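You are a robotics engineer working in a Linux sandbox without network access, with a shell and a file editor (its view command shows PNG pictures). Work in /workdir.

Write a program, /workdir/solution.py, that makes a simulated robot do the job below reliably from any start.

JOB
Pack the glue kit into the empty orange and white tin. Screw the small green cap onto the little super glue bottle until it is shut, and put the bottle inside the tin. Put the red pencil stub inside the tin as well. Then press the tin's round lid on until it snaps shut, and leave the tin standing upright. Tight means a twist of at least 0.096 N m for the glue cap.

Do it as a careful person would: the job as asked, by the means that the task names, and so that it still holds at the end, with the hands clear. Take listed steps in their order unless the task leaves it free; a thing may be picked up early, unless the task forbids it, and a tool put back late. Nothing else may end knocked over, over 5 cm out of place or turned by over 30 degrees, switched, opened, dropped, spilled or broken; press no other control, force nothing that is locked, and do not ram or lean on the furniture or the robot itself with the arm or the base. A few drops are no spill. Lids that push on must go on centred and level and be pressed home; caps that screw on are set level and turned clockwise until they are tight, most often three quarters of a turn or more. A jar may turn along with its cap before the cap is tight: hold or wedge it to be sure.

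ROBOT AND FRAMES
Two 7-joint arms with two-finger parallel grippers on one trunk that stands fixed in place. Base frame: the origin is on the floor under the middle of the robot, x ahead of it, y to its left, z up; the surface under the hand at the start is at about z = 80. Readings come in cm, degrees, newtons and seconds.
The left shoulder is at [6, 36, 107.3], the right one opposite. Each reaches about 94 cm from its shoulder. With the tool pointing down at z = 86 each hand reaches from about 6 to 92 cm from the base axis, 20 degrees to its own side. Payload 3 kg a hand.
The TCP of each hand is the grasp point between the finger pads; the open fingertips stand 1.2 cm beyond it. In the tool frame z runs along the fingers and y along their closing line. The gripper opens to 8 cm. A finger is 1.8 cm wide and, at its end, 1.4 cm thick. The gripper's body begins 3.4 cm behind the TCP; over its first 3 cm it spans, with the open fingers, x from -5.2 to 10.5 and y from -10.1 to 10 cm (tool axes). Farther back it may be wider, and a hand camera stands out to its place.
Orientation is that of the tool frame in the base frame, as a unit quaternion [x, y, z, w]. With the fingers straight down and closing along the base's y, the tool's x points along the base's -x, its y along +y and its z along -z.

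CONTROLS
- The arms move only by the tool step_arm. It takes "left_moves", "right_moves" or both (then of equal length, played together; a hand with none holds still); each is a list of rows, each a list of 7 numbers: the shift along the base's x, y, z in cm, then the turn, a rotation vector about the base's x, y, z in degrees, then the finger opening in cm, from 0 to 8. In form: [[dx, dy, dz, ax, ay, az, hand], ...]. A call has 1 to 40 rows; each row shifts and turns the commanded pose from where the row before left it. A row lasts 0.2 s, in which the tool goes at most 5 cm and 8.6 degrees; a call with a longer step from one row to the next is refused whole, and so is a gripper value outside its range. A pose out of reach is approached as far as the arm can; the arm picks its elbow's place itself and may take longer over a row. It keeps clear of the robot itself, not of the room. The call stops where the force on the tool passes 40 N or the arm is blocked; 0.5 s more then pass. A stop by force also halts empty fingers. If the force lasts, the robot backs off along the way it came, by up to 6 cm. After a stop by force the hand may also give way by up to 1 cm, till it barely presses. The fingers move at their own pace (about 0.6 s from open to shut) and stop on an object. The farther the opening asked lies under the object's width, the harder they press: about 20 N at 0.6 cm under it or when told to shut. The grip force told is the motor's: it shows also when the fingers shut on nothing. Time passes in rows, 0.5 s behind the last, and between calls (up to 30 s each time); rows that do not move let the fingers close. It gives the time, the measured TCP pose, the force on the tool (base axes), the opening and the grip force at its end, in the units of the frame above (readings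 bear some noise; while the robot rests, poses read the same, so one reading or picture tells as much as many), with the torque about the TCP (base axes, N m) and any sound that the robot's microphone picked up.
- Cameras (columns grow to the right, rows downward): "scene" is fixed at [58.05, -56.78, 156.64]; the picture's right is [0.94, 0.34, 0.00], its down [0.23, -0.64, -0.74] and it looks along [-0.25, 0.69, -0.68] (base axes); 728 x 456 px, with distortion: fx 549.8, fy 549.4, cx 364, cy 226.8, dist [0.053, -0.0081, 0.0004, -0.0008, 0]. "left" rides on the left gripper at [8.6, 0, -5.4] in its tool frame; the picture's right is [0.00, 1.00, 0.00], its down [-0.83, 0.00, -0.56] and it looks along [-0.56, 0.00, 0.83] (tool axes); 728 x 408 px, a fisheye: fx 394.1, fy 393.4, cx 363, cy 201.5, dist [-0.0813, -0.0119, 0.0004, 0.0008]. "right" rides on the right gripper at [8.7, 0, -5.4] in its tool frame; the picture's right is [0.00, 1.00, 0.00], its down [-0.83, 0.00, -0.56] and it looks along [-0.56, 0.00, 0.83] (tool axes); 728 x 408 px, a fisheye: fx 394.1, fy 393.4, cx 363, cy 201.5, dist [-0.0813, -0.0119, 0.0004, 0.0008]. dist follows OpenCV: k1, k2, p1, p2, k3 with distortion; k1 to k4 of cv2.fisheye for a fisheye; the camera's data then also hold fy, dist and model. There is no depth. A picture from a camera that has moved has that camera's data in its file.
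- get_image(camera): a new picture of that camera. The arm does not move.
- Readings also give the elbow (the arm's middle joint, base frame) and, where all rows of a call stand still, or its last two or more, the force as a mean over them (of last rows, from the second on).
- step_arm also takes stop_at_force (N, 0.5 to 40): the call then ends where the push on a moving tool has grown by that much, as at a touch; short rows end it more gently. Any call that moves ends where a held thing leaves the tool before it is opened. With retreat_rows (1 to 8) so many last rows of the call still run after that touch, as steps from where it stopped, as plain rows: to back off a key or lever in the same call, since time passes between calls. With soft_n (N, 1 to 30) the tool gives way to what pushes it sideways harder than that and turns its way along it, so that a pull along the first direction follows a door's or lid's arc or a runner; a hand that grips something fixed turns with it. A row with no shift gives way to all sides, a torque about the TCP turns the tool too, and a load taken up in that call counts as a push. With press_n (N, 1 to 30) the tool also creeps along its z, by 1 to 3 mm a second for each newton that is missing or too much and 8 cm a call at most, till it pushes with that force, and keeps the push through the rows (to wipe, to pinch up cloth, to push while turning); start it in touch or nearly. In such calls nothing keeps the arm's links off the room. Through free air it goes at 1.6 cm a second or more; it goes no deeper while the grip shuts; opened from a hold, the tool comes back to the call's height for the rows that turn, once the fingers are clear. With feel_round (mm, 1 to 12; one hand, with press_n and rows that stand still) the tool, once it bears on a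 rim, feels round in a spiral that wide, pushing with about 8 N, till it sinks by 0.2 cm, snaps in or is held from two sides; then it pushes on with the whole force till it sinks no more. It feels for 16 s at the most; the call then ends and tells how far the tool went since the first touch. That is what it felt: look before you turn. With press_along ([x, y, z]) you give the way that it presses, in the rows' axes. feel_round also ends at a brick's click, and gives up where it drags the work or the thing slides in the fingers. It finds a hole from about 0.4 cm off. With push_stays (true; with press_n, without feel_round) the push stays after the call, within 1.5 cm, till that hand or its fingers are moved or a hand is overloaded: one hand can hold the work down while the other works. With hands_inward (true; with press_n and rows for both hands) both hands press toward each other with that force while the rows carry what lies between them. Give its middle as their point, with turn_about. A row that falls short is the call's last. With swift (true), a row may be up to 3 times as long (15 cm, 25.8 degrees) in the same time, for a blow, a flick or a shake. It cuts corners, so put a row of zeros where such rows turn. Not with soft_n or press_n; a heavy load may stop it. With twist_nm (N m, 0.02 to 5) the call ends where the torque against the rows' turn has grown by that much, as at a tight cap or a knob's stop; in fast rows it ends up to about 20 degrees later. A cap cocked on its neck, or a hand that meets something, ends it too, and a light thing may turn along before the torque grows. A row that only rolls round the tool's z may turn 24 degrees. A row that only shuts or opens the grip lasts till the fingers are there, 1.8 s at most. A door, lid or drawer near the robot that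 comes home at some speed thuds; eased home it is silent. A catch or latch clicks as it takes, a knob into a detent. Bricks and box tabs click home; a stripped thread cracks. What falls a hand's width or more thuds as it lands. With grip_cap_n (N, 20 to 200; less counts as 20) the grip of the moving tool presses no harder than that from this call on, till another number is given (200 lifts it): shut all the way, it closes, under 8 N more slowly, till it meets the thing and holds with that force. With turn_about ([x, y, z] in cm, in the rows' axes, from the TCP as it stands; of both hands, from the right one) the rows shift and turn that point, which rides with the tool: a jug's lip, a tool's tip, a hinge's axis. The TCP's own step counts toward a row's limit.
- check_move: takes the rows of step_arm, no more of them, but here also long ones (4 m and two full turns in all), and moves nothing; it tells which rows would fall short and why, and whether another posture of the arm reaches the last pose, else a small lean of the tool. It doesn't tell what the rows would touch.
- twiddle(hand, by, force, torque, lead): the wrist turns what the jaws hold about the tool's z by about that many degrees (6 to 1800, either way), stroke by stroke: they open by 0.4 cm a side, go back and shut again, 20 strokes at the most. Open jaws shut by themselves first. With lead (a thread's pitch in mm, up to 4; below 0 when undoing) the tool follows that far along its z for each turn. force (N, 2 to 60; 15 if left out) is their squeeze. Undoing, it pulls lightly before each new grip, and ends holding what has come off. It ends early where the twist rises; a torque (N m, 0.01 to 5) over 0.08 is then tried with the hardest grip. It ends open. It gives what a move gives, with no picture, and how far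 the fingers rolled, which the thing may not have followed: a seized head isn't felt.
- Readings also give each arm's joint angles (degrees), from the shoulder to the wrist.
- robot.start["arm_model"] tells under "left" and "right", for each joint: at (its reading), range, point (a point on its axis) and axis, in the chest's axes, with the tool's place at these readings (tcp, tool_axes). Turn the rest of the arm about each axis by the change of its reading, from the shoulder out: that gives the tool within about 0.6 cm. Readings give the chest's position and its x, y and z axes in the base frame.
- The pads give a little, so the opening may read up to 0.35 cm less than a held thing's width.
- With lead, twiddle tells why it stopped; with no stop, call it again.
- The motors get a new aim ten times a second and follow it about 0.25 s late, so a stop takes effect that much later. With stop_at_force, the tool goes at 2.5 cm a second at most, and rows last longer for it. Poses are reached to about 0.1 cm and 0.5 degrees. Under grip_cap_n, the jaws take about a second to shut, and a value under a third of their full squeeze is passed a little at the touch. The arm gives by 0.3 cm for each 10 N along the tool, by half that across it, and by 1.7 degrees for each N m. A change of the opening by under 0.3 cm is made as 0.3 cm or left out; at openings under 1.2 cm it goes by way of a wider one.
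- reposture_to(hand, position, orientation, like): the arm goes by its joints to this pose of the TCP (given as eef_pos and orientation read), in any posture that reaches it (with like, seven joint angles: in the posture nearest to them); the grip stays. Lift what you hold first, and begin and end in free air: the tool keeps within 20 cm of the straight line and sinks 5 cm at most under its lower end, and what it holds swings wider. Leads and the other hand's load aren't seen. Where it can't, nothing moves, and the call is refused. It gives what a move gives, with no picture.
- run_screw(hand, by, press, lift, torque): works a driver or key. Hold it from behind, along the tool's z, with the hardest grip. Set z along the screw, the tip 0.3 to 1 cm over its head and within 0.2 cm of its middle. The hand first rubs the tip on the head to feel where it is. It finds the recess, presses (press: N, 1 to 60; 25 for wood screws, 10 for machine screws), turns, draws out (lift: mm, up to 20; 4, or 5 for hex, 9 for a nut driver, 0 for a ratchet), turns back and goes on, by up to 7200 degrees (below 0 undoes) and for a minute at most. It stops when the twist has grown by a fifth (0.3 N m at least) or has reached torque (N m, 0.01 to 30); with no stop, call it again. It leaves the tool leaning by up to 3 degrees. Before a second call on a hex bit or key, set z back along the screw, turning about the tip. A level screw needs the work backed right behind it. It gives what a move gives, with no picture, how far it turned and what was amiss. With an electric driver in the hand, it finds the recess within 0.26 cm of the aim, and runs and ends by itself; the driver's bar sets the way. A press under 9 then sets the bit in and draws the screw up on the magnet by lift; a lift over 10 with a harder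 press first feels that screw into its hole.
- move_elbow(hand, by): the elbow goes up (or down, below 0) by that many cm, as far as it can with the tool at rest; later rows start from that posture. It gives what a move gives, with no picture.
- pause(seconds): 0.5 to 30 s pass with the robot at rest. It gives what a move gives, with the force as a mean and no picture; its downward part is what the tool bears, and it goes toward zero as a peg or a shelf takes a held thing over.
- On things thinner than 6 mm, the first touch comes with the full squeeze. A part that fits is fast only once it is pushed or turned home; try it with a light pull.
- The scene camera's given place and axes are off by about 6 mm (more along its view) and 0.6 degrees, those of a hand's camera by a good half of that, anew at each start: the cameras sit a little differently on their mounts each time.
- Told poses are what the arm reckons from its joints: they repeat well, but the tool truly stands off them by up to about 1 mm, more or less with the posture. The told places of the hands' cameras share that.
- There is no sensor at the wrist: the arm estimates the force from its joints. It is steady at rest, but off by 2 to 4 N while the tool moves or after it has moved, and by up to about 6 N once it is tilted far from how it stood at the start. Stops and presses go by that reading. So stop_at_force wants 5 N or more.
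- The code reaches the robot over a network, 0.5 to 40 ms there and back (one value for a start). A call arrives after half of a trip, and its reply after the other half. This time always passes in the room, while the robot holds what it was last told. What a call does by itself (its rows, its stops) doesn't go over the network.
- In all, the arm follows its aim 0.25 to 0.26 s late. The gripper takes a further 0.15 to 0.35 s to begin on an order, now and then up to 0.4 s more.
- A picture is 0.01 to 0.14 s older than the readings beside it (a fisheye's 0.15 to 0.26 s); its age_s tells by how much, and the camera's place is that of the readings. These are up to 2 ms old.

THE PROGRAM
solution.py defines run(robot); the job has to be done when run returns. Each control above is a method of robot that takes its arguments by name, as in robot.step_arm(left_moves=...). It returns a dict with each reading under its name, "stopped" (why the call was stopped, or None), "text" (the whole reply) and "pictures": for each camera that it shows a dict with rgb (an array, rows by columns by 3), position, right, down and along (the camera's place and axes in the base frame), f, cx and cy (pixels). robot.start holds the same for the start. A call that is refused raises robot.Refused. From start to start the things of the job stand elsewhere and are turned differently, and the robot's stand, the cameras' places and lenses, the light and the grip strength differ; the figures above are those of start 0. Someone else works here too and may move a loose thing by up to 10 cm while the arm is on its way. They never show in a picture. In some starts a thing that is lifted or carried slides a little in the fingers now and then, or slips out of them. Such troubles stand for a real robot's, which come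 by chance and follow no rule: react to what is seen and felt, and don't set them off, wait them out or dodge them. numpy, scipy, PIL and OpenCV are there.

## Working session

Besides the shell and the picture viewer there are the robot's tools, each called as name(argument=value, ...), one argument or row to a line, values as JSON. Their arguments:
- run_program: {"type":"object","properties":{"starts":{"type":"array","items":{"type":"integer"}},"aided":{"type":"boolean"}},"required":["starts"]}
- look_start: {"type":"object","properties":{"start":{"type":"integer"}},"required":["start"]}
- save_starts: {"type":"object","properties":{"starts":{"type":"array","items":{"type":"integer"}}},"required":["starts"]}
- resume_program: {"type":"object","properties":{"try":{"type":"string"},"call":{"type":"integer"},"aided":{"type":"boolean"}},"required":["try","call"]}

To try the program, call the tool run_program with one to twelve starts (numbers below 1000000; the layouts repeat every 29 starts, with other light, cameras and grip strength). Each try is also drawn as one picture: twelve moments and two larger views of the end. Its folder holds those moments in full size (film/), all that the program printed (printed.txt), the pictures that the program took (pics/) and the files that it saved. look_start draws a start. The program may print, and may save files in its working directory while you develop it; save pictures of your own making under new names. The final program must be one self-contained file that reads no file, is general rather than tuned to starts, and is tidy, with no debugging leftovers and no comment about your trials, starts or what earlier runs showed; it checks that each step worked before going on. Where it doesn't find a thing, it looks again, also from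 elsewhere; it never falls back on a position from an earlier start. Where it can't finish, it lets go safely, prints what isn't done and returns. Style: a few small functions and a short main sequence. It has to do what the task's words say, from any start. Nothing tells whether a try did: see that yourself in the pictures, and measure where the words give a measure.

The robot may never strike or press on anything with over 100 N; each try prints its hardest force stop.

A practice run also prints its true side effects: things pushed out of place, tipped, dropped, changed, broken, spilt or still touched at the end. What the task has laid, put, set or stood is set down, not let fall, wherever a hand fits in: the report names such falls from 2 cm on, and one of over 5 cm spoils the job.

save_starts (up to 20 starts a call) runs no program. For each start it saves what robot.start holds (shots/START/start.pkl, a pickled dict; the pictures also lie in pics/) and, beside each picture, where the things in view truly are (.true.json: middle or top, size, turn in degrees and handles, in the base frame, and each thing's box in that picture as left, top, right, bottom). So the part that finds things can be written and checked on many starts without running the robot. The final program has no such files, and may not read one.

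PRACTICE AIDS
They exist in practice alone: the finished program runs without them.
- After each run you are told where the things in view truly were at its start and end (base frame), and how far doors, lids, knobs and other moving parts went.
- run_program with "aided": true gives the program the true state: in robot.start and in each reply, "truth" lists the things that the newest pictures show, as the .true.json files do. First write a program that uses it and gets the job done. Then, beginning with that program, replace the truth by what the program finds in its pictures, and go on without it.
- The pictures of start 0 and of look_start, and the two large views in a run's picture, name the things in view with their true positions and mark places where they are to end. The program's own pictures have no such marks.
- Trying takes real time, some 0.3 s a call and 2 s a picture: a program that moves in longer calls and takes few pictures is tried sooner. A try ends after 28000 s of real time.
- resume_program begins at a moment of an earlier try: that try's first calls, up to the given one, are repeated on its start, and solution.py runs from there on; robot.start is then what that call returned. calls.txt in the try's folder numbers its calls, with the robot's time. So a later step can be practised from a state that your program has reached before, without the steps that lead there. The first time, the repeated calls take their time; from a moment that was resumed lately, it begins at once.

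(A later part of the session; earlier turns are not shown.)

```bash
cd /workdir && cat src/f_job.py
```

```text
# ---------------------------------------------------------------- room to work in

# The boxes of a hand: from and to along its heading, half the width, and the height over the TCP.
HAND_BOXES = ((-2.2, 2.2, 10.3, 3.3), (-3.2, 3.2, 10.3, 5.0), (0, 5.4, 1.8, 4.4), (-11.1, 0, 2.5, 4.9),
              (-1, 1, 4.5, -FINGER))
LID_REACH = 11.6        # from the lid's middle to each open hand beside it


def clearance(place, yaw, thing, radius, top):
    """How far an upright hand at this pose stays from a standing cylinder."""
    ahead, aside = (thing - place) @ heading(yaw), abs((thing - place) @ heading(yaw + 90))
    return min(np.hypot(max(back - ahead, ahead - front, 0), max(aside - half, 0))
               for back, front, half, height in HAND_BOXES if place[2] + height < top + 0.4) - radius


def pencil_grasps(bench, tin):
    """The ways to take the pencil: the gap to a tin standing there (4 if it is more), the spare reach, hand and yaw."""
    pencil = bench.where["pencil"]
    reach = {hand: bench.spare_reach(hand, pencil) for hand in HANDS}
    return [(min(4, clearance(pencil, yaw, tin, TIN_R, TIN_TOP)),
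             min(reach[hand], bench.spare_reach(hand, tin)), hand, yaw)
            for hand in HANDS if reach[hand] >= min(0, max(reach.values()))
            for yaw in bench.wrist_yaws(hand, pencil, (bench.pencil_yaw, bench.pencil_yaw + 180))]


def tin_margin(bench, tin, name):
    """By how much a tin standing there would leave the hands room for this thing."""
    place = bench.where[name]
    if name == "pencil":
        return max(pencil_grasps(bench, tin))[0] - 1.0
    if name == "lid":
        return min(clearance(place + heading(yaw) * LID_REACH, 0, tin, TIN_R, TIN_TOP) for yaw in (90, -90)) - 1.0
    return dist(tin, place) - (12.5 if name == "cap" and "cap" not in bench.handled else 16.5)


def tin_suits(bench, tin, names, margin):
    reach = min(bench.spare_reach(hand, tin + heading(90) * SIDE[hand] * aside) for hand in HANDS for aside in (0, 8))
    return reach > margin and all(tin_margin(bench, tin, name) > margin for name in names if name in bench.where)


def clear_spot(bench, name, near, suits):
    """Of the spots that suit and to which the thing can be carried just over the bench, the nearest; or None."""
    start, room = bench.where[name], bench.room(but=name)
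    spots = GRID.reshape(*GRID_SIZE, 3)[::3, ::3].reshape(-1, 3)
    ways = start + np.linspace(0, 1, 40)[:, None, None] * (spots - start)
    spots = spots[(room(spots) > 7) & (room(ways).min(0) > min(RADII[name] + 1, room(start[None])[0] - 0.3))]
    return next(filter(suits, sorted(spots, key=lambda spot: dist(spot, near))), None)


def make_room(bench, needed, later=()):
    """Moves the tin, not far if it can be helped, when it is out of reach or in the way of what is needed."""
    def suits(spot, margin):
        return dist(spot, home) < leash - margin and tin_suits(bench, spot, names, margin)

    home = bench.homes.get("tin", bench.where["tin"])
    for names, leash, spare in (((*needed, *later), 20, 2), (needed, 20, 2), (needed, 20, 0.6), (needed, 60, 0.6)):
        if suits(bench.where["tin"], 0):
            return
        goal = clear_spot(bench, "tin", home, lambda spot: suits(spot, spare))
        if goal is not None:
            return move_tin(bench, goal)
    raise Trouble("there is no free place for the tin")


def carry_low(bench, hand, name, goal):
    """Takes the thing that is between the fingers and carries it just over the bench."""
    bench.take(hand, name)
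    bench.homes.setdefault(name, bench.where[name])
    start = bench.place(hand)
    end = start + goal - bench.where[name]
    bench.move(hand, start + 0.7 * UP, speed=0.5)
    bench.move(hand, end + 0.7 * UP, speed=1.2)
    bench.check_hold(hand)
    bench.move(hand, end, speed=0.3, stop_at_force=8)
    bench.grip(hand, 4.5)
    bench.rise(hand, end[2] + 6)
    bench.where[name] = goal
    bench.where[name] = bench.sight([bench.look(hand)], name, 2.5)


def move_tin(bench, goal):
    def ease(choice):
        return min(bench.spare_reach(choice[0], place + 5 * heading(choice[1])) for place in (bench.where["tin"], goal))

    hand, side = max(((hand, side) for hand in HANDS for side in range(0, 360, 30)), key=ease)
    rim = 5.0 * heading(side)
    yaw = bench.wrist_yaws(hand, bench.where["tin"] + rim, (side - 90, side + 90))[0]
    bench.park(OTHER[hand])
    bench.opening[hand] = 4.0
    bench.aim(hand, "tin", TIN_TOP + 6, yaw, rim, within=1.0)
    bench.aim(hand, "tin", TIN_TOP + 2, yaw, rim, within=0.4)
    bench.sink(hand, at(bench.where["tin"] + rim, TIN_TOP - 0.3))
    carry_low(bench, hand, "tin", goal)


def move_bottle(bench):
    """Takes the open bottle away from a cap that has fallen beside it."""
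    def suits(spot):
        return min(dist(spot, cap), dist(spot, tin)) > 18 and bench.spare_reach("left", spot) > 4

    cap, tin, bottle = (bench.where[name] for name in ("cap", "tin", "bottle"))
    goal = clear_spot(bench, "bottle", bottle, suits)
    if goal is None:
        raise Trouble("there is no free place for the bottle")
    yaw = bench.wrist_yaws("left", bottle, (bearing(tin - bottle), bearing(bottle - tin)))[0]
    bench.opening["left"] = 4.5
    bench.aim("left", "bottle", NOZZLE_TOP + 2, yaw)
    bench.sink("left", at(bench.where["bottle"], NOZZLE_TOP - 3.1))
    carry_low(bench, "left", "bottle", goal)


def free_yaw(bench, place, yaws):
    """The yaw at which the left hand keeps best clear of the tin and the open bottle, which is moved if need be."""
    def gap(yaw, things):
        return min(3, *(clearance(place, yaw, *thing) for thing in things))

    things = [(bench.where["tin"], TIN_R, TIN_TOP)]
    if not bench.capped:
        things += [(bench.where["bottle"], 1.3, TABLE + 5), (bench.where["bottle"], 0.5, NOZZLE_TOP)]
    yaw = max(bench.wrist_yaws("left", place, yaws), key=lambda yaw: gap(yaw, things))
    if not bench.capped and gap(yaw, things[1:]) < 1.0 and "cap" in bench.handled:
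        move_bottle(bench)
        return free_yaw(bench, place, yaws)
    return yaw


def open_spot(bench, hand):
    """A spot near the hand with room all round it, if it can be far from the tin and where the left hand reaches."""
    def lack(spot):
        return (min(dist(spot, bench.where["tin"]) - 26, 0) + min(bench.spare_reach("left", spot) - 6, 0)
                - 0.05 * dist(spot, bench.place(hand)))

    spots = np.array([spot for spot in GRID[::7] if bench.spare_reach(hand, spot) > 6])
    return spots[np.argmax(np.minimum(bench.room()(spots), 13) + [lack(spot) for spot in spots])]


def set_down(bench, hand, spot, yaw, tilt=0.0):
    over = TIN_TOP + 10.5 if dist(bench.place(hand), spot) > 5 else TABLE + 10
    bench.travel(hand, at(spot, TABLE + 10), yaw, tilt, over)
    bench.move(hand, at(spot, TABLE + 0.5), speed=0.3, stop_at_force=5)
    bench.shift({hand: 0.1 * UP}, 1.0)
    bench.grip(hand, 4.0)
    bench.rise(hand, TABLE + 11)


# ---------------------------------------------------------------- a cap or bottle that has fallen over

def lying_middle(bench, xy):
    return at(xy, TABLE + RADII["bottle" if bench.capped else "cap"])


def look_at_lying(bench, guess, yaw):
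    """The middle of the lying cap and the bearing of its top, by a close look along it."""
    bench.opening["left"] = 4.0
    bench.travel("left", at(guess, TRAVEL - 3), yaw, over=TRAVEL - 3)
    bench.sink("left", at(guess, TABLE + 5))
    view = bench.look("left")
    contrast, middle, top = lying_pose([view], lying_middle(bench, guess))
    if contrast < 0.3:
        raise Trouble("the fallen cap is not where it was")
    top = in_line(top, yaw)
    near_end = fit([view], CAP, middle - heading(top) * CAP_H / 2, (0, 1, 1, 5, 0), lying(top))[0]
    middle = near_end + heading(top) * CAP_H / 2
    points_away = label_behind(view, middle, top) if bench.capped else hollow(view, near_end, lying(top))
    note("lying", contrast, middle, top, points_away)
    return middle, top if points_away else top + 180


def stand_up(bench, middle, top):
    """Lays the fallen thing crosswise where there is room, takes it at a slant and swings it upright."""
    yaw = free_yaw(bench, at(middle, TABLE + FINGER), (top, top + 180))
    middle, top = look_at_lying(bench, middle, yaw)
    bench.sink("left", at(middle, TABLE + FINGER + 0.2), in_line(top, yaw))
    bench.take("left", "cap")
    spot = open_spot(bench, "left")
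    across = bench.outward("left", spot) - 90
    set_down(bench, "left", spot, across + (0 if abs(near_turn(top, yaw) - yaw) < 90 else 180))
    middle, top = look_at_lying(bench, spot, across)
    top = near_turn(top, across)
    if abs(top - across) > 50:
        raise Trouble("the fallen cap points the wrong way")
    hold = middle + 0.6 * heading(top) + (0.5 if bench.capped else 0.75) * UP
    bench.move("left", hold - 5 * attitude(top, -47).apply(UP), top, -47.0, speed=2)
    bench.sink("left", hold)
    bench.take("left", "cap")
    set_down(bench, "left", hold, across, 43.0 if bench.capped else 32.0)


def check_standing(bench, views):
    """Stands the cap up if it lies, and has the step begun again."""
    standing = np.mean([search([view], CAP, bench.where["cap"], (3, 3, 0))[1] for view in views])
    contrast, middle, top = lying_pose(views, lying_middle(bench, bench.where["cap"]))
    note("standing", standing, "lying", contrast, middle, top)
    if contrast > standing:
        stand_up(bench, middle, top)
        raise Trouble("the cap had fallen over")
    bench.capped = bench.tight = False


# ---------------------------------------------------------------- the glue

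CAP_GRIP = CAP_H - 0.5              # height of the TCP over the held cap's lower edge
GRIP_HEIGHT = CAP_SHUT + CAP_GRIP   # and over the foot of the capped bottle
NOZZLE_TOP, COLLAR_TOP = TABLE + 7.8, TABLE + 5.8
STOW_SIDE = -45.0       # the bottle stands on this side of the tin's middle, the pencil goes opposite


def take_cap(bench):
    """Picks up the loose cap with the left hand; gives the middle of its lower edge in the tool's frame."""
    z = TABLE + CAP_GRIP
    bench.opening["left"] = 4.0
    views = bench.look_round("left", "cap")
    if "cap" in bench.handled:
        check_standing(bench, views)
    bench.calibrate("left", "cap", views)
    yaw = free_yaw(bench, at(bench.where["cap"], z), range(0, 360, 10))
    bench.opening["left"] = 4.0
    views += [bench.aim("left", "cap", height, yaw, span=span) for height, span in ((z + 3.2, 1.5), (z, 0.7))]
    bench.calibrate("left", "cap", views)
    bench.settle("left", at(bench.where["cap"], z), yaw)
    bench.take("left", "cap")
    if hollow(views[-2], bench.where["cap"] + CAP_H * UP, UPRIGHT):
        spot = open_spot(bench, "left")
        set_down(bench, "left", spot, bench.outward("left", spot) - 90, -45.0)
        raise Trouble("the cap stood on its head")
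    view = bench.look("left")
    cap = fit([view], CAP, search([view], CAP, bench.where["cap"], (0.5, 0.5, 0))[0])[0]
    return bench.rotation("left").inv().apply(cap - bench.place("left"))


def held_cap(bench, view, edge):
    """Where the held cap's lower edge is now; it may have slid down the fingers since `edge` was taken."""
    bench.check_hold("left")
    turn = bench.rotation("left")
    place, contrast = search([view], CAP, bench.place("left") + turn.apply(edge), (0, 0.3, 1.6), turn * FLIP)
    if contrast < 0.15:
        raise Trouble("the cap sits askew in the fingers")
    return fit([view], CAP, place, (0.03, 0.2, 0.5, 0, 0), turn * FLIP)[0]


def line_up(bench, view, edge, height, offset=(0, 0)):
    """Brings the held cap's lower edge to this height over the neck, or ahead and aside of it by the offset."""
    bench.where["bottle"] = bench.sight([view], "bottle", 0.8)
    yaw, place = bench.angles("left")[0], bench.place("left")
    goal = at(bench.where["bottle"], height) + offset[0] * heading(yaw) + offset[1] * heading(yaw + 90)
    way = goal - held_cap(bench, view, edge)
    if np.hypot(*way[:2]) > 0.25:
        bench.move("left", place + at(way, 0), speed=0.8)
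    bench.settle("left", place + way, yaw)
    note("  lined", offset, bench.place("left") - place - way)


def start_cap(bench, edge):
    """Sets the held cap on the neck, till the bottle comes along when it is lifted, and gives it half a turn."""
    yaw = bench.outward("left", bench.where["bottle"]) + 85
    line_up(bench, bench.aim("left", "bottle", NOZZLE_TOP + 2 + edge[2], yaw), edge, NOZZLE_TOP + 0.4)
    line_up(bench, bench.look("left"), edge, COLLAR_TOP + 0.8)
    view = bench.look("left")
    offsets = [(0.04 * ahead, 0.06 * aside)
               for ahead in range(-6, 7) for aside in range(-2, 3) if (ahead + aside) % 2 == 0]
    for offset in sorted(offsets, key=lambda offset: np.hypot(offset[0], 1.4 * offset[1]))[:21]:
        line_up(bench, view, edge, COLLAR_TOP + 0.3, offset)
        bench.touch("left", bench.place("left")[2] - 1.2, speed=0.15)
        seated = bench.place("left")
        bench.shift({"left": 1.2 * UP}, 0.5)
        view = bench.look("left")
        if search([view], BOTTLE, bench.where["bottle"] + 0.6 * UP, (0, 0, 1.0))[0][2] > TABLE + 0.6:
            bench.move("left", seated, speed=0.3, stop_at_force=8)
            bench.capped = True
            bench.roll("left", 200, 12, press_n=6)
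            return
    raise Trouble("the cap does not go onto the neck")


def take_bottle(bench):
    """Picks up the standing bottle by its cap."""
    z = TABLE + GRIP_HEIGHT
    yaw = bench.outward("left", bench.where["fitted cap"])
    bench.opening["left"] = 4.0
    for height, span in ((z + 6, 2.5), (z + 2.5, 1.0)):
        bench.aim("left", "fitted cap", height, yaw, span=span)
    bench.sink("left", at(bench.where["fitted cap"], z))
    bench.take("left", "cap")


def hanging_bottle(bench, views):
    """The foot and the frame of the capped bottle, which is about in line with the left hand."""
    frame = bench.rotation("left") * FLIP
    foot = search(views, CAPPED, bench.place("left") - frame.apply(GRIP_HEIGHT * UP), (0, 0.5, 1.6), frame)[0]
    return fit(views, CAPPED, foot, (0.3, 0.3, 0.5, 3, 3), frame)


def meeting_place(bench):
    """A place that both hands reach, near the left one and well away from the tin's mouth."""
    def worth(spot):
        gap = min(dist(start + share * (spot - start), tin) for share in np.linspace(0, 1, 12))
        return min(gap, 10) + min(dist(spot - 3 * heading(90), tin), 15) - 0.1 * dist(spot, start)

    start, tin = bench.place("left"), bench.where["tin"]
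    return max((np.array([x, y, 102.0]) for x in range(45, 59, 2) for y in range(-6, 25, 2)), key=worth)


def face_cap(bench):
    """Lines the open left hand up with the cap of the bottle in the right one, rolled back for a stroke."""
    views = [bench.look("left")]
    bench.roll("left", -80)
    views.append(bench.look("left"))
    foot, frame = hanging_bottle(bench, views)
    axis = frame.apply(UP)
    way = foot + axis * GRIP_HEIGHT - bench.place("left")
    turn = np.degrees(np.cross(bench.rotation("left").apply(UP), -axis))
    bench.play({"left": [[*way / 4, *turn / 4, bench.opening["left"]]] * 4})


def tighten(bench):
    """The right hand holds the bottle while the left one turns the cap till it slips in the fingers."""
    spot = meeting_place(bench)
    down, across = attitude(-90, 45).apply(UP), attitude(90, 45).apply(UP)
    standby = spot + 5.3 * down - 10 * across
    bench.opening["right"] = 7.0
    bench.move_all({"left": (spot, -90.0, 45.0), "right": (standby, 90.0, 45.0)})
    foot, frame = hanging_bottle(bench, [bench.look("left")])
    bench.check_hold("left")
    bench.move("right", foot + frame.apply(2.3 * UP), speed=2)
    bench.take("right", "bottle")
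    bench.grip("left", 3.5)
    face_cap(bench)
    for strokes in (3, 2, 2):
        for _ in range(strokes):
            bench.take("left", "cap", force=28)
            bench.roll("left", 170, 12)
            bench.grip("left", 3.5)
            bench.check_hold("right")
            bench.roll("left", -170)
        bench.tight = "twist" in str(bench.call("twiddle", hand="left", by=90, torque=1.3 * TIGHT, lead=0.1)["stopped"])
        note("tight", bench.tight, bench.state["text"][-110:].replace("\n", " | "))
        if bench.tight:
            break
    bench.roll("left", (bench.rotation("left").inv() * attitude(-90, 45)).as_rotvec(degrees=True)[2])
    bench.take("left", "cap")
    bench.grip("right", 7.0)
    bench.move("right", standby)
    bench.move("left", spot, STOW_SIDE, 0.0)
    bench.park("right")
    if not bench.tight:
        raise Trouble("the cap does not get tight")


def stow_bottle(bench):
    aside = heading(STOW_SIDE)
    bench.aim("left", "tin", TIN_TOP + 10.5, STOW_SIDE, aside)
    view = bench.aim("left", "tin", TIN_TOP + 4, STOW_SIDE, aside, within=0.4)
    drop = bench.place("left")[2] - held_cap(bench, view, CAP_GRIP * UP)[2] + CAP_SHUT
    lowest = max(TIN_TOP - 3.2, TABLE + 0.3 + drop)
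    bench.sink("left", at(bench.where["tin"] + aside, lowest + 0.6))
    bench.touch("left", lowest)
    bench.grip("left", 2.2)
    bench.rise("left", TRAVEL + 1)


def pack_glue(bench):
    bench.survey(("tin", "cap", "fitted cap", "bottle", "pencil", "lid"),
                 {"tin", "cap", "bottle"}, {"tin", "fitted cap"})
    if bench.tight and bench.in_tin("left", GREEN):
        return
    bench.capped |= "fitted cap" in bench.where
    if bench.capped:
        bench.where.pop("bottle", None)
    make_room(bench, ("cap", "fitted cap", "bottle"), ("pencil", "lid"))
    bench.park("right")
    if "fitted cap" in bench.where:
        take_bottle(bench)
    else:
        start_cap(bench, take_cap(bench))
    bench.rise("left", TIN_TOP + 10.3, speed=3)
    if not bench.tight:
        tighten(bench)
    stow_bottle(bench)
    if not bench.in_tin("left", GREEN):
        raise Trouble("the bottle is not seen in the tin")


# ---------------------------------------------------------------- the pencil

def take_pencil(bench):
    """Picks up the pencil; gives the hand that holds it."""
    _, _, hand, yaw = max(pencil_grasps(bench, bench.where["tin"]))
    bench.park(OTHER[hand])
    bench.opening[hand] = 3.0
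    bench.aim(hand, "pencil", TRAVEL - 3, yaw, within=1.0)
    yaw = in_line(bench.pencil_yaw, yaw)
    if clearance(bench.where["pencil"], yaw, bench.where["tin"], TIN_R, TIN_TOP) < 0.3:
        make_room(bench, ("pencil",), ("lid",))
        raise Trouble("the pencil lay too near the tin")
    bench.aim(hand, "pencil", TABLE + 3.5, yaw, within=0.4)
    bench.sink(hand, at(bench.where["pencil"], TABLE + FINGER + 0.5), in_line(bench.pencil_yaw, yaw))
    bench.touch(hand, TABLE + FINGER - 0.5)
    bench.shift({hand: 0.15 * UP}, 1.0)
    bench.take(hand, "pencil")
    return hand


def pack_pencil(bench):
    bench.survey(("tin", "pencil", "lid"), {"tin", "pencil"})
    if "pencil" in bench.handled and (bench.in_tin("left", RED) or bench.pencil_stowed and "pencil" not in bench.where):
        return
    make_room(bench, ("pencil",), ("lid",))
    hand = take_pencil(bench)
    aside = -0.9 * heading(STOW_SIDE)
    yaw = bench.wrist_yaws(hand, bench.where["tin"], (STOW_SIDE + 90, STOW_SIDE - 90))[0]
    bench.aim(hand, "tin", TIN_TOP + 3, yaw, aside, within=0.4)
    bench.check_hold(hand)
    bench.sink(hand, at(bench.where["tin"] + aside, TIN_TOP - 1.8))
    bench.check_hold(hand)
    bench.grip(hand, 1.6)
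    bench.pencil_stowed = True
    if not bench.in_tin(hand, RED):
        raise Trouble("the pencil is not seen in the tin")


# ---------------------------------------------------------------- the lid

LID_GRIP = 20.55        # between the two TCPs, when the backs of the open fingers squeeze the lid


def beside(bench, middle, z, reach, **options):
    """Takes the two hands to either side of a place."""
    bench.move_all({hand: (at(middle, z) + heading(90) * SIDE[hand] * reach, 0.0, 0.0) for hand in HANDS}, **options)


def between(bench):
    return (bench.place("left") + bench.place("right")) / 2


def carry(bench, goal, speed):
    bench.shift({hand: goal - between(bench) for hand in HANDS}, speed)


def take_lid(bench):
    """The lid is wider than a hand opens, so it is squeezed between the two hands."""
    bench.move("right", at(bench.where["lid"], TRAVEL + 3) - 14 * heading(90), 0.0)
    beside(bench, bench.where["lid"], TRAVEL + 3, 14)
    beside(bench, bench.where["lid"], TRAVEL - 3, LID_REACH)
    beside(bench, bench.where["lid"], TABLE + 3, LID_REACH, speed=0.5, stop_at_force=10)
    if between(bench)[2] > TABLE + 3.5:
        raise Trouble("something is in the hands' way")
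    bench.where["lid"] = bench.sight([bench.look("right")], "lid", 0.8)
    beside(bench, bench.where["lid"], TABLE + FINGER + 0.6, LID_REACH, speed=1)
    for hand in HANDS:
        bench.touch(hand, TABLE + FINGER - 0.6)
    bench.shift({hand: 0.04 * UP for hand in HANDS}, 1.0)
    inward = (dist(bench.place("left"), bench.place("right")) - LID_GRIP) / 2
    bench.shift({hand: -SIDE[hand] * inward * heading(90) for hand in HANDS}, 0.17)


def release_lid(bench):
    bench.shift({hand: 2.0 * SIDE[hand] * heading(90) for hand in HANDS}, 0.4)
    beside(bench, between(bench), TRAVEL + 3, 14)


def lay_lid(bench):
    make_room(bench, ("lid",))
    bench.park("left")
    bench.calibrate("right", "lid", bench.look_round("right", "lid"))
    bench.aim("right", "tin", TIN_TOP + 7, 0.0)
    make_room(bench, ("lid",))
    bench.park("left")
    bench.opening = {hand: 8.0 for hand in HANDS}
    bench.aim("right", "lid", TRAVEL - 3, 0.0)
    take_lid(bench)
    home = between(bench)
    try:
        carry(bench, at(home, TIN_TOP + 4), 1.5)
        carry(bench, at(bench.where["tin"], TIN_TOP + 4), 1.5)
        views = [bench.look(hand) for hand in HANDS]
        lid, contrast = search(views, LID, between(bench) - FINGER * UP, (1.5, 1.5, 0))
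        if contrast < 0.2:
            raise Trouble("the lid is not between the hands")
        lid, tin = fit(views, LID, lid, (1, 1, 0.3, 0, 0))[0], bench.sight(views, "tin", 1.5)
        note("lid over", lid - between(bench), tin - bench.where["tin"])
    except Trouble:
        carry(bench, at(home, between(bench)[2]), 1.5)
        carry(bench, home + 0.1 * UP, 1.0)
        release_lid(bench)
        raise
    goal = between(bench) + at(tin, LID_REST + 0.25) - lid
    carry(bench, goal + 0.7 * UP, 1.0)
    carry(bench, goal, 0.25)
    release_lid(bench)
    bench.where["tin"], bench.where["laid lid"] = tin, at(tin, LID_REST)


def lid_offset(bench, hand):
    """How far the lid lies off the tin's middle, by two views across each other."""
    views = [bench.aim(hand, "laid lid", TIN_TOP + 7, yaw, within=1.0) for yaw in (-SIDE[hand] * 90.0, 0.0)]
    lid = fit(views, LID, search(views, LID, bench.where["laid lid"], (1, 1, 0.5))[0], (1, 1, 0.5, 0, 0))[0]
    bench.where["laid lid"] = at(lid, LID_REST)
    tin = fit(views, TIN_WALL, search(views, TIN_WALL, at(lid, TABLE), (1.5, 1.5, 0))[0])[0]
    return (lid - tin) * [1, 1, 0]


def nudge_lid(bench, hand, offset):
    """Pushes the lid's edge toward the tin's middle with the shut fingers."""
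    outward = heading(bearing(offset))
    yaw = bench.wrist_yaws(hand, bench.where["laid lid"], (bearing(offset), bearing(-offset)))[0]
    contact = at(bench.where["laid lid"] + 5.95 * outward, TIN_TOP + FINGER + 0.1)
    bench.travel(hand, contact + outward + 2 * UP, yaw)
    bench.sink(hand, contact + outward)
    bench.move(hand, contact - offset, speed=0.2)
    bench.move(hand, contact + outward, speed=1)


def press_lid(bench):
    hand = max(HANDS, key=lambda hand: bench.spare_reach(hand, bench.where["laid lid"]))
    bench.park(OTHER[hand])
    bench.opening[hand] = 0.0
    for allowed in (0.18, 0.25, 0.3, 0.3):
        offset = lid_offset(bench, hand)
        note("lid offset", offset)
        if np.linalg.norm(offset) < allowed:
            break
        nudge_lid(bench, hand, offset)
    else:
        raise Trouble("the lid does not come to lie in the middle")
    bench.move(hand, at(bench.where["laid lid"], TIN_TOP + FINGER + 0.9), speed=2)
    bench.move(hand, at(bench.where["laid lid"], TIN_TOP + FINGER - 1.5), speed=0.06, slack=5, stop_at_force=34)
    bench.rise(hand, TRAVEL)
    if "snap" not in bench.sounds:
        raise Trouble("the lid does not snap shut")


def shut_tin(bench):
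    bench.survey(("tin", "lid", "laid lid"), {"tin", "lid"}, {"laid lid"})
    if "laid lid" not in bench.where:
        lay_lid(bench)
    press_lid(bench)


# ---------------------------------------------------------------- the job

def ready_right_camera(bench):
    bench.survey(("lid",), {"lid"})
    bench.park("left")
    bench.calibrate("right", "lid", bench.look_round("right", "lid"))


def let_go(bench):
    """Frees the hands after a trouble, without dropping anything."""
    if all(bench.holds(hand) for hand in HANDS):
        bench.grip("right", 7.0)
    for hand in HANDS:
        if not bench.holds(hand) and bench.opening[hand] == 0:
            bench.grip(hand, bench.width(hand) + 1.0)
    for hand in sorted(HANDS, key=bench.holds):
        if bench.load[hand] == "tin":
            bench.touch(hand, TIN_TOP - 1.0)
            bench.grip(hand, 4.0)
        along = bench.rotation(hand).apply(UP)
        if bench.place(hand)[2] < TIN_TOP + 10:
            bench.shift({hand: along * (TIN_TOP + 10.5 - bench.place(hand)[2]) / min(along[2], -0.7)}, 3.0)
        if bench.holds(hand):
            spot = open_spot(bench, hand)
            set_down(bench, hand, spot, bench.outward(hand, spot))
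        bench.park(hand)


def attempt(bench, step, tries=12):
    """Does a step, and begins it afresh after a trouble; gives the last trouble if it never worked."""
    for tried in range(tries):
        bench.troubles = tried
        try:
            return step(bench)
        except Trouble as trouble:
            last = trouble
            note("TROUBLE", trouble)
            print(f"Beginning {step.__name__} again because {trouble}.")
        with contextlib.suppress(Trouble):
            let_go(bench)
    return last


STEPS = ((ready_right_camera, None), (pack_glue, "the glue is not capped and in the tin"),
         (pack_pencil, "the pencil is not in the tin"), (shut_tin, "the tin is not shut"))


def run(robot):
    bench = Bench(robot)
    for done, (step, _) in enumerate(STEPS):
        trouble = attempt(bench, step)
        if trouble:
            print(f"Stopped because {trouble}. Not done:", "; ".join(lack for _, lack in STEPS[done:] if lack))
            return
    for hand in HANDS:
        bench.park(hand)
```

```bash
cd /workdir && cp solution.py dev/clean_049.py && cat > solution.py <<'EOF'
def run(robot):
    print(robot.start["text"])
    r = robot.pause(seconds=0.5)
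    print(r["text"])
    for cam in ("scene", "left", "right"):
        r = robot.get_image(camera=cam)
        for t in r["truth"]:
            print(cam, t)
EOF
cat dev/hooks.py; cat dev/mk.sh; cat dev/lg.sh
```

```text
# ---- development hooks
import pickle, sys, traceback, time
_log=open('log.txt','w'); _B=[]; SH=[]; TR={}
_N={'cap':'glue cap','bottle':'super glue bottle','tin':'wood varnish tin','lid':'lid','pencil':'pencil stub'}
def _f(x):
    if isinstance(x,(np.ndarray,list,tuple)):
        try: return str(np.round(np.array(x,float),2).tolist())
        except Exception: return str(x)
    return f'{x:.2f}' if isinstance(x,float) else str(x)[:170]
def note(*a):
    _log.write((f"{_B[0].state['t']:.0f} " if _B else '')+' '.join(map(_f,a))+'\n'); _log.flush()
    if str(a[0]).startswith('TROUBLE'):
        b=_B[0]; note('   at',_stack(traceback.extract_tb(a[1].__traceback__)),b.place('left'),b.width('left'),b.place('right'),b.width('right'),b.sounds[-40:],len(SH),'call',_n[0]); b.sounds=''
        if 'reach' in str(a[1]): note('     joints',b.state['left_joint angles'],b.state['right_joint angles'],b.state['text'].split('chest axes')[1][55:].replace('\n',' | '))
def _stack(fr): return '>'.join(f.name for f in fr if f.name not in('run','attempt','_run','w','<module>','<listcomp>','<lambda>','<genexpr>','_look','_call'))[-70:]
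def _truth(n):
    t=TR.get(_N[n.split()[-1]]); return t and np.array([*t['centre'][:2],t['foot_top_z'][0]])
_call0=Arms.call; _n=[0]
def _call(self,control,**k):
    if not _B: _B.append(self)
    r=_call0(self,control,**k); _n[0]+=1; self.seen=[t['name'] for t in r.get('truth',[])] if control=='get_image' else getattr(self,'seen',[])
    if r.get('stopped') and ('40' in str(r['stopped']) or k.get('stop_at_force',0)>20): note('STOP',_stack(traceback.extract_stack()),str(r['stopped'])[:90],r['left_force'],r['right_force'],'call',_n[0])
    if 'heard' in r['text']: note('HEARD',[l for l in r['text'].splitlines() if 'heard' in l][0],_stack(traceback.extract_stack()),'call',_n[0])
    if control=='get_image': TR.update({t['name']:t for t in r.get('truth',[])})
    return r
Arms.call=_call
_look0=Bench.look
def _look(self,hand):
    v=_look0(self,hand); p={k:x for k,x in v.picture.items() if k!='rgb'}; st=[f.name for f in traceback.extract_stack()[:-1] if not f.name.startswith(('<','_')) and f.name!='w']
    p.update(png=cv2.imencode('.png',v.picture['rgb'])[1],tag='/'.join(st[-2:]),truth={k:TR.get(x) for k,x in _N.items()},seen=[k for k,x in _N.items() if x in self.seen],cam=hand,tcp=self.place(hand),quat=self.state[hand+'_orientation'],width=self.width(hand),mount=self.mounts[hand].copy(),t=self.state['t'],call=_n[0])
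    SH.append(p); return v
Bench.look=_look
def _wrap(owner,name,after):
    f=getattr(owner,name) if owner else globals()[name]
    def w(*a,**k):
        r=f(*a,**k)
        try: after(r,*a,**k)
        except Exception as e: note('hook failed',name,repr(e))
        return r
    setattr(owner,name,w) if owner else globals().__setitem__(name,w)
def _err(n,p):
    t=_truth(n); return '' if t is None else 'err '+_f(p-t)
_wrap(Bench,'survey',lambda r,b,*a:note('survey',len(SH),'call',_n[0],'; '.join(f"{n} {np.round(p[:2]).astype(int).tolist()} {'' if _truth(n) is None else round(dist(p,_truth(n)),1)}" for n,p in b.where.items())))
_wrap(Bench,'calibrate',lambda r,b,h,n,v:note('calib',h,b.mounts[h],_err(n,b.where[n])))
_wrap(Bench,'in_tin',lambda r,b,h,t:note('in_tin',t,r))
_wrap(Arms,'take',lambda r,b,h,n,**k:note('take',h,n,b.width(h),b.state[h+'_grip_force'],'call',_n[0]) if not k else None)
_wrap(Arms,'touch',lambda r,b,h,z,**k:note('  touch',h,r,b.place(h)))
_wrap(None,'move_tin',lambda r,b,g:note('tin moved',g,b.where['tin'],_err('tin',b.where['tin'])))
_wrap(None,'held_cap',lambda r,b,v,e:note('  held',b.rotation('left').inv().apply(r-b.place('left')),'off',b.rotation('left').inv().apply(r-b.where.get('bottle',r))[:2],_err('cap',r)))
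_wrap(None,'hanging_bottle',lambda r,b,v:note('  hanging',b.rotation('left').inv().apply(r[0]-b.place('left')),((b.rotation('left')*FLIP).inv()*r[1]).as_rotvec(degrees=True)[:2],'' if 'super glue bottle' not in TR else 'err '+_f(r[0]+r[1].apply(3.9*UP)-TR['super glue bottle']['centre'])))
_wrap(None,'move_bottle',lambda r,b:note('bottle moved',b.where['bottle'],_err('bottle',b.where['bottle'])))
def _lid(b):
    l,t=TR.get('lid'),TR.get('wood varnish tin'); return (np.subtract(l['centre'],t['centre'])[:2],l['foot_top_z'][0],l['tilt']) if l and t else ()
_wrap(None,'lid_offset',lambda r,b,h:note('   true',*_lid(b)))
_wrap(None,'press_lid',lambda r,b:(b.look(max(HANDS,key=lambda h:-dist(b.place(h),b.where['laid lid']))),note('shut',*_lid(b))))
_lg0=let_go
def let_go(b):
    try: return _lg0(b)
    except Trouble as t: note('TROUBLE in let_go',t); raise
_wrap(None,'release_lid',lambda r,b:note('released'))
_wrap(None,'carry',lambda r,b,g,s:note('  touch carry',between(b),g[2],b.state['left_force'],b.state['right_force']) if s<0.5 else None)
_run=run
attempt.__defaults__=(5,)
def run(robot):
    if 'arm_model' not in robot.start: robot.start['arm_model']={h:{'point':[[6,36*SIDE[h],0]]} for h in HANDS}
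    try: globals().get('dev_run',_run)(robot); note('end')
    except Exception: note('ERROR'); _log.write(traceback.format_exc()[-600:]+_B[0].state['text']); _log.flush(); print('ERROR')
    finally: pickle.dump(SH,open('shots.pkl','wb'))
#!/bin/bash
# builds solution.py with development hooks (and an optional dev script)
cd /workdir; cat src/[a-f]_*.py dev/hooks.py $1 > solution.py; python3 -m pyflakes solution.py 2>/dev/null | head; python3 -c "import ast;ast.parse(open('solution.py').read())"
#!/bin/bash
# condensed logs
cd /workdir; for d in runs/$1_start*; do echo "== $d"; grep -v -E "^[0-9]+ +(held|lined|hanging|take |calib|survey|touch|lid over|true|STOP.*changed by as much|in_tin . True|tight True|end)" $d/log.txt | sed -e 's/, \[0.0, 0.0, 1.0\]\] | //' -e 's/stopped: the twist.*//' | cut -c1-${2:-170}; done
```

resume_program(
  try="runs/049_start56",
  call=369,
  aided=true,
)

```text
start 56: the program ran to its end; ended at 521 s after 4 calls; force stops 0; side effects: varnish/cap is still touched; picture: runs/050_start56/film.png
truly, at the start (base frame, cm): super glue bottle middle [50.6, 32.6, 83.9], turned 38.0 degrees; wood varnish tin middle [63.9, 20.0, 85.8], turned -93.0 degrees; pencil stub middle [57.7, 1.8, 80.4], turned -146.0 degrees; sanding block middle [62.5, -17.0, 81.5], turned -82.0 degrees; bar clamp screw handle middle [76.4, -7.9, 81.3], turned to 0.0 degrees (shut -432.0, open 4032.0); bar clamp clutch lever middle [83.1, -12.9, 81.3], turned to -0.0 degrees (shut 0.0, open 14.0); bar clamp pad middle [80.6, -18.6, 81.3], slid to 0.0 (shut -0.3, open 2.8); bar clamp jaw middle [84.6, -14.1, 81.3], slid to 12.25 (shut 3.0, open 32.5); glue cap middle [52.0, 20.0, 81.4], turned -90.0 degrees; bar clamp middle [81.9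, -10.8, 81.3], turned -68.0 degrees; pine spacer block middle [76.5, 35.0, 80.9], turned -10.0 degrees; digital caliper middle [90.4, -1.9, 80.4], turned -89.0 degrees; lid middle [48.0, -28.0, 80.2], turned -90.0 degrees; caliper slider middle [91.3, 5.2, 80.8], slid to 0.0 (shut 0.0, open 15.0)
truly, at the end (base frame, cm): super glue bottle middle [56.4, 20.7, 84.3], turned -13.0 degrees; wood varnish tin middle [55.7, 21.3, 85.8], turned -94.0 degrees; lid middle [55.6, 21.3, 92.1], turned -90.0 degrees; pine spacer block middle [76.5, 35.0, 80.9], turned -10.0 degrees; clamping batten middle [84.5, 35.0, 80.9], turned -84.0 degrees; bar clamp screw handle middle [76.4, -7.9, 81.3], turned to 0.0 degrees (shut -432.0, open 4032.0); sanding block middle [62.5, -17.0, 81.5], turned -82.0 degrees; caliper slider middle [91.3, 5.2, 80.8], slid to 0.0 (shut 0.0, open 15.0); maple test piece middle [64.0, -63.5, 80.9], turned -86.0 degrees; digital caliper middle [90.4, -1.9, 80.4], turned -89.0 degrees; torn glue card middle [65.6, -34.7, 80.0], turned -15.0 degrees
truly, parts that move: bar clamp screw handle turns from -432 (shut) to 4032 (open) degrees: 0 at the start, 0 to 0 on the way, 0 at the end; bar clamp clutch lever turns from 0 (shut) to 14 (open) degrees: -0 at the start, -0 to -0 on the way, -0 at the end; bar clamp pad slides from -3 (shut) to 28 (open) mm: 0 at the start, 0 to 0 on the way, 0 at the end; bar clamp jaw slides from 30 (shut) to 325 (open) mm: 122.5 at the start, 122.5 to 122.5 on the way, 122.5 at the end; caliper slider slides from 0 (shut) to 150 (open) mm: 0 at the start, 0 to 0 on the way, 0 at the end
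ivot': [80.2, -17.6, 81.3], 'now': 0.0, 'shut_open': [-432.0, 4032.0]}
left {'name': 'sanding block', 'centre': [62.5, -17.0, 81.5], 'size': [11.0, 6.2, 3.0], 'yaw': -82.0, 'tilt': 0, 'foot_top_z': [80.0, 83.0]}
left {'name': 'caliper slider', 'centre': [91.3, 5.2, 80.8], 'handles': [[91.4, 3.5, 81.6]], 'moves': 'slides', 'axis': [0.02, -1.0, 0.0], 'now': 0.0, 'shut_open': [0.0, 15.0]}
left {'name': 'maple test piece', 'centre': [64.0, -63.5, 80.9], 'size': [14.0, 7.0, 1.8], 'yaw': -86.0, 'tilt': 0, 'foot_top_z': [80.0, 81.8]}
left {'name': 'digital caliper', 'centre': [90.4, -1.9, 80.4], 'size': [23.5, 7.3, 0.8], 'yaw': -89.0, 'tilt': 0, 'foot_top_z': [80.0, 80.7]}
left {'name': 'torn glue card', 'centre': [65.6, -34.7, 80.0], 'size': [8.5, 11.8, 0.1], 'yaw': -15.0, 'tilt': 0, 'foot_top_z': [80.0, 80.1]}
right {'name': 'super glue bottle', 'centre': [56.4, 20.7, 84.3], 'size': [2.6, 2.6, 7.8], 'yaw': -13.0, 'tilt': 0, 'foot_top_z': [80.4, 88.2]}
right {'name': 'wood varnish tin', 'centre': [55.7, 21.3, 85.8], 'size': [10.6, 10.6, 11.7], 'yaw': -94.0, 'tilt': 0, 'foot_top_z': [80.0, 91.7]}
right {'name': 'lid', 'centre': [55.6, 21.3, 92.1], 'size': [10.5, 10.5, 0.4], 'yaw': -90.0, 'tilt': 0, 'foot_top_z': [91.9, 92.2]}
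right {'name': 'pine spacer block', 'centre': [76.5, 35.0, 80.9], 'size': [4.0, 7.8, 1.8], 'yaw': -10.0, 'tilt': 0, 'foot_top_z': [80.0, 81.8]}
right {'name': 'clamping batten', 'centre': [84.5, 35.0, 80.9], 'size': [27.0, 3.8, 1.8], 'yaw': -84.0, 'tilt': 0, 'foot_top_z': [80.0, 81.8]}
right {'name': 'bar clamp screw handle', 'centre': [76.4, -7.9, 81.3], 'handles': [[75.6, -6.0, 81.3]], 'moves': 'turns', 'axis': [0.37, -0.93, 0.0], 'pivot': [80.2, -17.6, 81.3], 'now': 0.0, 'shut_open': [-432.0, 4032.0]}
right {'name': 'sanding block', 'centre': [62.5, -17.0, 81.5], 'size': [11.0, 6.2, 3.0], 'yaw': -82.0, 'tilt': 0, 'foot_top_z': [80.0, 83.0]}
right {'name': 'caliper slider', 'centre': [91.3, 5.2, 80.8], 'handles': [[91.4, 3.5, 81.6]], 'moves': 'slides', 'axis': [0.02, -1.0, 0.0], 'now': 0.0, 'shut_open': [0.0, 15.0]}
right {'name': 'maple test piece', 'centre': [64.0, -63.5, 80.9], 'size': [14.0, 7.0, 1.8], 'yaw': -86.0, 'tilt': 0, 'foot_top_z': [80.0, 81.8]}
right {'name': 'digital caliper', 'centre': [90.4, -1.9, 80.4], 'size': [23.5, 7.3, 0.8], 'yaw': -89.0, 'tilt': 0, 'foot_top_z': [80.0, 80.7]}
right {'name': 'torn glue card', 'centre': [65.6, -34.7, 80.0], 'size': [8.5, 11.8, 0.1], 'yaw': -15.0, 'tilt': 0, 'foot_top_z': [80.0, 80.1]}
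```

```bash
cd /workdir && head -30 runs/050_start56/printed.txt | cut -c1-400; ls runs/050_start56/pics
```

```text
t: 519.5
left_eef_pos: [55.79, 21.16, 93.46]
left_orientation: [0.001, 1.0, 0.001, 0.0]
left_force: [-1.0, 0.4, 5.8]
left_ft_torque: [-0.13, -0.24, -0.03]
left_grip_width: 0.0
left_grip_force: 22.3
left_joint angles: [5.1, 6.7, 11.5, 132.5, -2.2, 41.0, 18.1]
left_elbow: [17.49, 33.32, 137.68]
right_eef_pos: [39.98, -47.89, 114.08]
right_orientation: [-0.003, 1.0, 0.0, -0.002]
right_force: [2.1, -0.5, 0.2]
right_ft_torque: [0.22, 0.13, 0.04]
right_grip_width: 7.95
right_grip_force: 0.0
right_joint angles: [33.5, -49.7, -40.0, 140.5, -29.6, 83.0, 8.8]
right_elbow: [-7.8, -51.51, 132.6]
left joints allow a turn about the tool's z of: [230.0, -100.0]
chest position: [0.01, 0.0, 107.31]
chest axes: [[1.0, 0.0, 0.0001], [0.0, 1.0, 0.0], [-0.0001, 0.0, 1.0]]
heard: snap
stopped in row 35 (left hand): the force on the tool changed by as much as was asked; the commanded pose now lies on the row's line, as far along as the tool got
t: 520.6
left_eef_pos: [55.73, 21.2, 93.47]
left_orientation: [0.001, 1.0, 0.001, 0.0]
left_force: [0.3, -0.6, 4.7]
left_mean force: [0.14, -0.05, 4.98]
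left_ft_torque: [-0.1, -0.21, 0.02]
left_grip_width: 0.0
left_grip_force: 21.6
416_scene.json
416_scene.png
417_left.json
417_left.png
418_right.json
418_right.png
```

```bash
cd /workdir && cat > solution.py <<'EOF'
import numpy as np
def show(robot, tag):
    r = robot.get_image(camera="left")
    for t in r["truth"]:
        if t["name"] in ("lid", "pencil stub", "glue cap", "super glue bottle", "wood varnish tin"):
            print(tag, {k: t[k] for k in t if k in ("name", "centre", "tilt", "foot_top_z")})
def run(robot):
    s = robot.start
    print(s["left_eef_pos"], s["left_force"], [l for l in s["text"].splitlines() if "heard" in l])
    show(robot, "before")
    for i in range(36):
        r = robot.step_arm(left_moves=[[0, 0, -0.06, 0, 0, 0, 0]])
        print(i, r["left_eef_pos"], r["left_force"], [l for l in r["text"].splitlines() if "heard" in l], r["stopped"])
        if r["stopped"] or r["left_force"][2] > 34:
            break
    show(robot, "pressed")
    robot.step_arm(left_moves=[[0, 0, 2, 0, 0, 0, 0]] * 3)
    show(robot, "after")
EOF
ls runs/049_start56/pics | tail -30; grep -n "" runs/049_start56/calls.txt | sed -n 225,305p | awk '{print $1,$2,$4}' | cut -d: -f2 | paste -sd' ' | fold -w 200
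```

```text
346_right.json
346_right.png
349_left.json
349_left.png
351_right.json
351_right.png
354_left.json
354_left.png
356_right.json
356_right.png
361_right.json
361_right.png
364_right.json
364_right.png
367_right.json
367_right.png
372_right.json
372_right.png
377_right.json
377_right.png
384_right.json
384_right.png
394_left.json
394_left.png
396_right.json
396_right.png
406_left.json
406_left.png
410_left.json
410_left.png
225 297.8 step_arm 226 298.5 step_arm 227 299.5 pause 228 299.5 get_image 229 300.4 step_arm 230 302.7 step_arm 231 303.4 step_arm 232 304.4 pause 233 304.4 get_image 234 306.1 step_arm 235 307.2 step
_arm 236 308.1 step_arm 237 311.0 step_arm 238 312.1 step_arm 239 313.7 step_arm 240 314.7 step_arm 241 315.7 pause 242 315.7 get_image 243 316.7 step_arm 244 321.2 step_arm 245 327.4 step_arm 246 328
.1 step_arm 247 328.8 step_arm 248 329.8 pause 249 329.8 get_image 250 330.6 step_arm 251 335.3 step_arm 252 336.0 step_arm 253 337.1 pause 254 337.1 get_image 255 338.4 step_arm 256 341.3 step_arm 25
7 342.1 step_arm 258 343.2 step_arm 259 344.5 step_arm 260 349.4 step_arm 261 350.1 step_arm 262 350.8 step_arm 263 351.8 pause 264 351.8 get_image 265 354.5 step_arm 266 355.4 step_arm 267 356.3 step
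_arm 268 358.4 step_arm 269 359.3 step_arm 270 360.0 step_arm 271 364.7 step_arm 272 367.6 step_arm 273 368.6 pause 274 368.6 get_image 275 369.7 pause 276 369.7 get_image 277 374.0 step_arm 278 375.0
 pause 279 375.0 get_image 280 376.1 pause 281 376.1 get_image 282 380.4 step_arm 283 381.4 pause 284 381.4 get_image 285 382.5 pause 286 382.5 get_image 287 387.9 step_arm 288 388.9 pause 289 388.9 g
et_image 290 389.9 pause 291 390.0 get_image 292 395.3 step_arm 293 396.3 pause 294 396.3 get_image 295 397.4 pause 296 397.4 get_image 297 401.4 step_arm 298 404.7 step_arm 299 405.7 pause 300 405.8 
get_image 301 406.7 step_arm 302 410.8 step_arm 303 411.8 pause 304 411.8 get_image 305 412.9 pause
```

resume_program(
  try="runs/049_start56",
  call=368,
  aided=true,
)

```text
start 56: the program ran to its end; ended at 538 s after 38 calls; force stops 0; side effects: none; picture: runs/051_start56/film.png
truly, at the start (base frame, cm): super glue bottle middle [50.6, 32.6, 83.9], turned 38.0 degrees; wood varnish tin middle [63.9, 20.0, 85.8], turned -93.0 degrees; pencil stub middle [57.7, 1.8, 80.4], turned -146.0 degrees; sanding block middle [62.5, -17.0, 81.5], turned -82.0 degrees; bar clamp screw handle middle [76.4, -7.9, 81.3], turned to 0.0 degrees (shut -432.0, open 4032.0); bar clamp clutch lever middle [83.1, -12.9, 81.3], turned to -0.0 degrees (shut 0.0, open 14.0); bar clamp pad middle [80.6, -18.6, 81.3], slid to 0.0 (shut -0.3, open 2.8); bar clamp jaw middle [84.6, -14.1, 81.3], slid to 12.25 (shut 3.0, open 32.5); glue cap middle [52.0, 20.0, 81.4], turned -90.0 degrees; bar clamp middle [81.9, -10.8, 81.3], turned -68.0 degrees; pine spacer block middle [76.5, 35.0, 80.9], turned -10.0 degrees; digital caliper middle [90.4, -1.9, 80.4],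 turned -89.0 degrees; lid middle [48.0, -28.0, 80.2], turned -90.0 degrees; caliper slider middle [91.3, 5.2, 80.8], slid to 0.0 (shut 0.0, open 15.0)
truly, at the end (base frame, cm): wood varnish tin middle [55.7, 21.3, 85.8], turned -94.0 degrees; lid middle [55.7, 21.3, 91.9], turned -90.0 degrees; pine spacer block middle [76.5, 35.0, 80.9], turned -10.0 degrees; clamping batten middle [84.5, 35.0, 80.9], turned -84.0 degrees; bar clamp screw handle middle [76.4, -7.9, 81.3], turned to 0.0 degrees (shut -432.0, open 4032.0); sanding block middle [62.5, -17.0, 81.5], turned -82.0 degrees; caliper slider middle [91.3, 5.2, 80.8], slid to 0.0 (shut 0.0, open 15.0); maple test piece middle [64.0, -63.5, 80.9], turned -86.0 degrees; torn glue card middle [65.6, -34.7, 80.0], turned -15.0 degrees
truly, parts that move: bar clamp screw handle turns from -432 (shut) to 4032 (open) degrees: 0 at the start, 0 to 0 on the way, 0 at the end; bar clamp clutch lever turns from 0 (shut) to 14 (open) degrees: -0 at the start, -0 to -0 on the way, -0 at the end; bar clamp pad slides from -3 (shut) to 28 (open) mm: 0 at the start, 0 to 0 on the way, 0 at the end; bar clamp jaw slides from 30 (shut) to 325 (open) mm: 122.5 at the start, 122.5 to 122.5 on the way, 122.5 at the end; caliper slider slides from 0 (shut) to 150 (open) mm: 0 at the start, 0 to 0 on the way, 0 at the end
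] [-1.4, 0.9, 2.5] [] None
5 [55.7, 21.22, 93.53] [-1.4, 1.0, 2.6] [] None
6 [55.67, 21.21, 93.48] [-1.1, 0.0, 4.0] [] None
7 [55.68, 21.21, 93.48] [-1.3, 0.1, 5.2] [] None
8 [55.68, 21.2, 93.47] [-2.0, 0.3, 7.6] [] None
9 [55.69, 21.2, 93.47] [-1.6, 0.2, 7.4] [] None
10 [55.68, 21.2, 93.46] [-0.2, 0.2, 9.1] [] None
11 [55.67, 21.2, 93.46] [-0.5, 0.2, 9.1] [] None
12 [55.7, 21.19, 93.46] [-2.7, 0.6, 11.6] [] None
13 [55.71, 21.18, 93.46] [-2.2, 0.4, 11.5] [] None
14 [55.72, 21.18, 93.45] [-1.2, 0.6, 13.3] [] None
15 [55.72, 21.17, 93.45] [-1.3, 0.4, 13.2] [] None
16 [55.72, 21.16, 93.44] [-1.7, 0.7, 15.3] [] None
17 [55.76, 21.15, 93.43] [-2.3, 1.0, 17.5] [] None
18 [55.76, 21.14, 93.44] [-2.2, 0.9, 17.4] [] None
19 [55.75, 21.19, 93.32] [-2.9, 1.4, 18.7] ['heard: snap'] None
20 [55.75, 21.18, 93.32] [-2.2, 2.0, 18.2] [] None
21 [55.76, 21.18, 93.32] [-2.8, 2.4, 20.3] [] None
22 [55.77, 21.17, 93.31] [-3.7, 2.6, 22.9] [] None
23 [55.77, 21.17, 93.31] [-3.3, 2.5, 22.4] [] None
24 [55.78, 21.16, 93.31] [-4.1, 2.8, 24.4] [] None
25 [55.79, 21.16, 93.31] [-4.0, 2.8, 24.4] [] None
26 [55.8, 21.15, 93.31] [-4.9, 3.1, 26.6] [] None
27 [55.82, 21.16, 93.32] [-4.6, 3.0, 26.7] [] None
28 [55.82, 21.15, 93.32] [-3.0, 3.0, 28.2] [] None
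29 [55.83, 21.16, 93.31] [-3.5, 1.1, 30.1] [] None
30 [55.84, 21.16, 93.31] [-3.5, 1.3, 30.1] [] None
31 [55.85, 21.15, 93.31] [-4.3, 3.4, 32.5] [] None
32 [55.86, 21.14, 93.31] [-4.0, 3.2, 32.3] [] None
33 [55.87, 21.14, 93.31] [-5.0, 1.8, 34.4] [] None
pressed {'name': 'super glue bottle', 'centre': [56.6, 20.6, 84.3], 'tilt': 0, 'foot_top_z': [80.4, 88.2]}
pressed {'name': 'wood varnish tin', 'centre': [55.8, 21.2, 85.8], 'tilt': 0, 'foot_top_z': [80.0, 91.7]}
pressed {'name': 'pencil stub', 'centre': [55.7, 22.4, 80.8], 'tilt': 0, 'foot_top_z': [80.4, 81.2]}
pressed {'name': 'lid', 'centre': [55.8, 21.2, 91.9], 'tilt': 0, 'foot_top_z': [91.7, 92.1]}
pressed {'name': 'glue cap', 'centre': [56.6, 20.6, 87.1], 'tilt': 0, 'foot_top_z': [85.7, 88.5]}
after {'name': 'super glue bottle', 'centre': [56.4, 20.7, 84.3], 'tilt': 0, 'foot_top_z': [80.4, 88.2]}
after {'name': 'wood varnish tin', 'centre': [55.7, 21.3, 85.8], 'tilt': 0, 'foot_top_z': [80.0, 91.7]}
after {'name': 'pencil stub', 'centre': [55.5, 22.4, 80.8], 'tilt': 0, 'foot_top_z': [80.4, 81.2]}
after {'name': 'lid', 'centre': [55.7, 21.3, 91.9], 'tilt': 0, 'foot_top_z': [91.8, 92.1]}
after {'name': 'glue cap', 'centre': [56.4, 20.7, 87.1], 'tilt': 0, 'foot_top_z': [85.7, 88.5]}
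```

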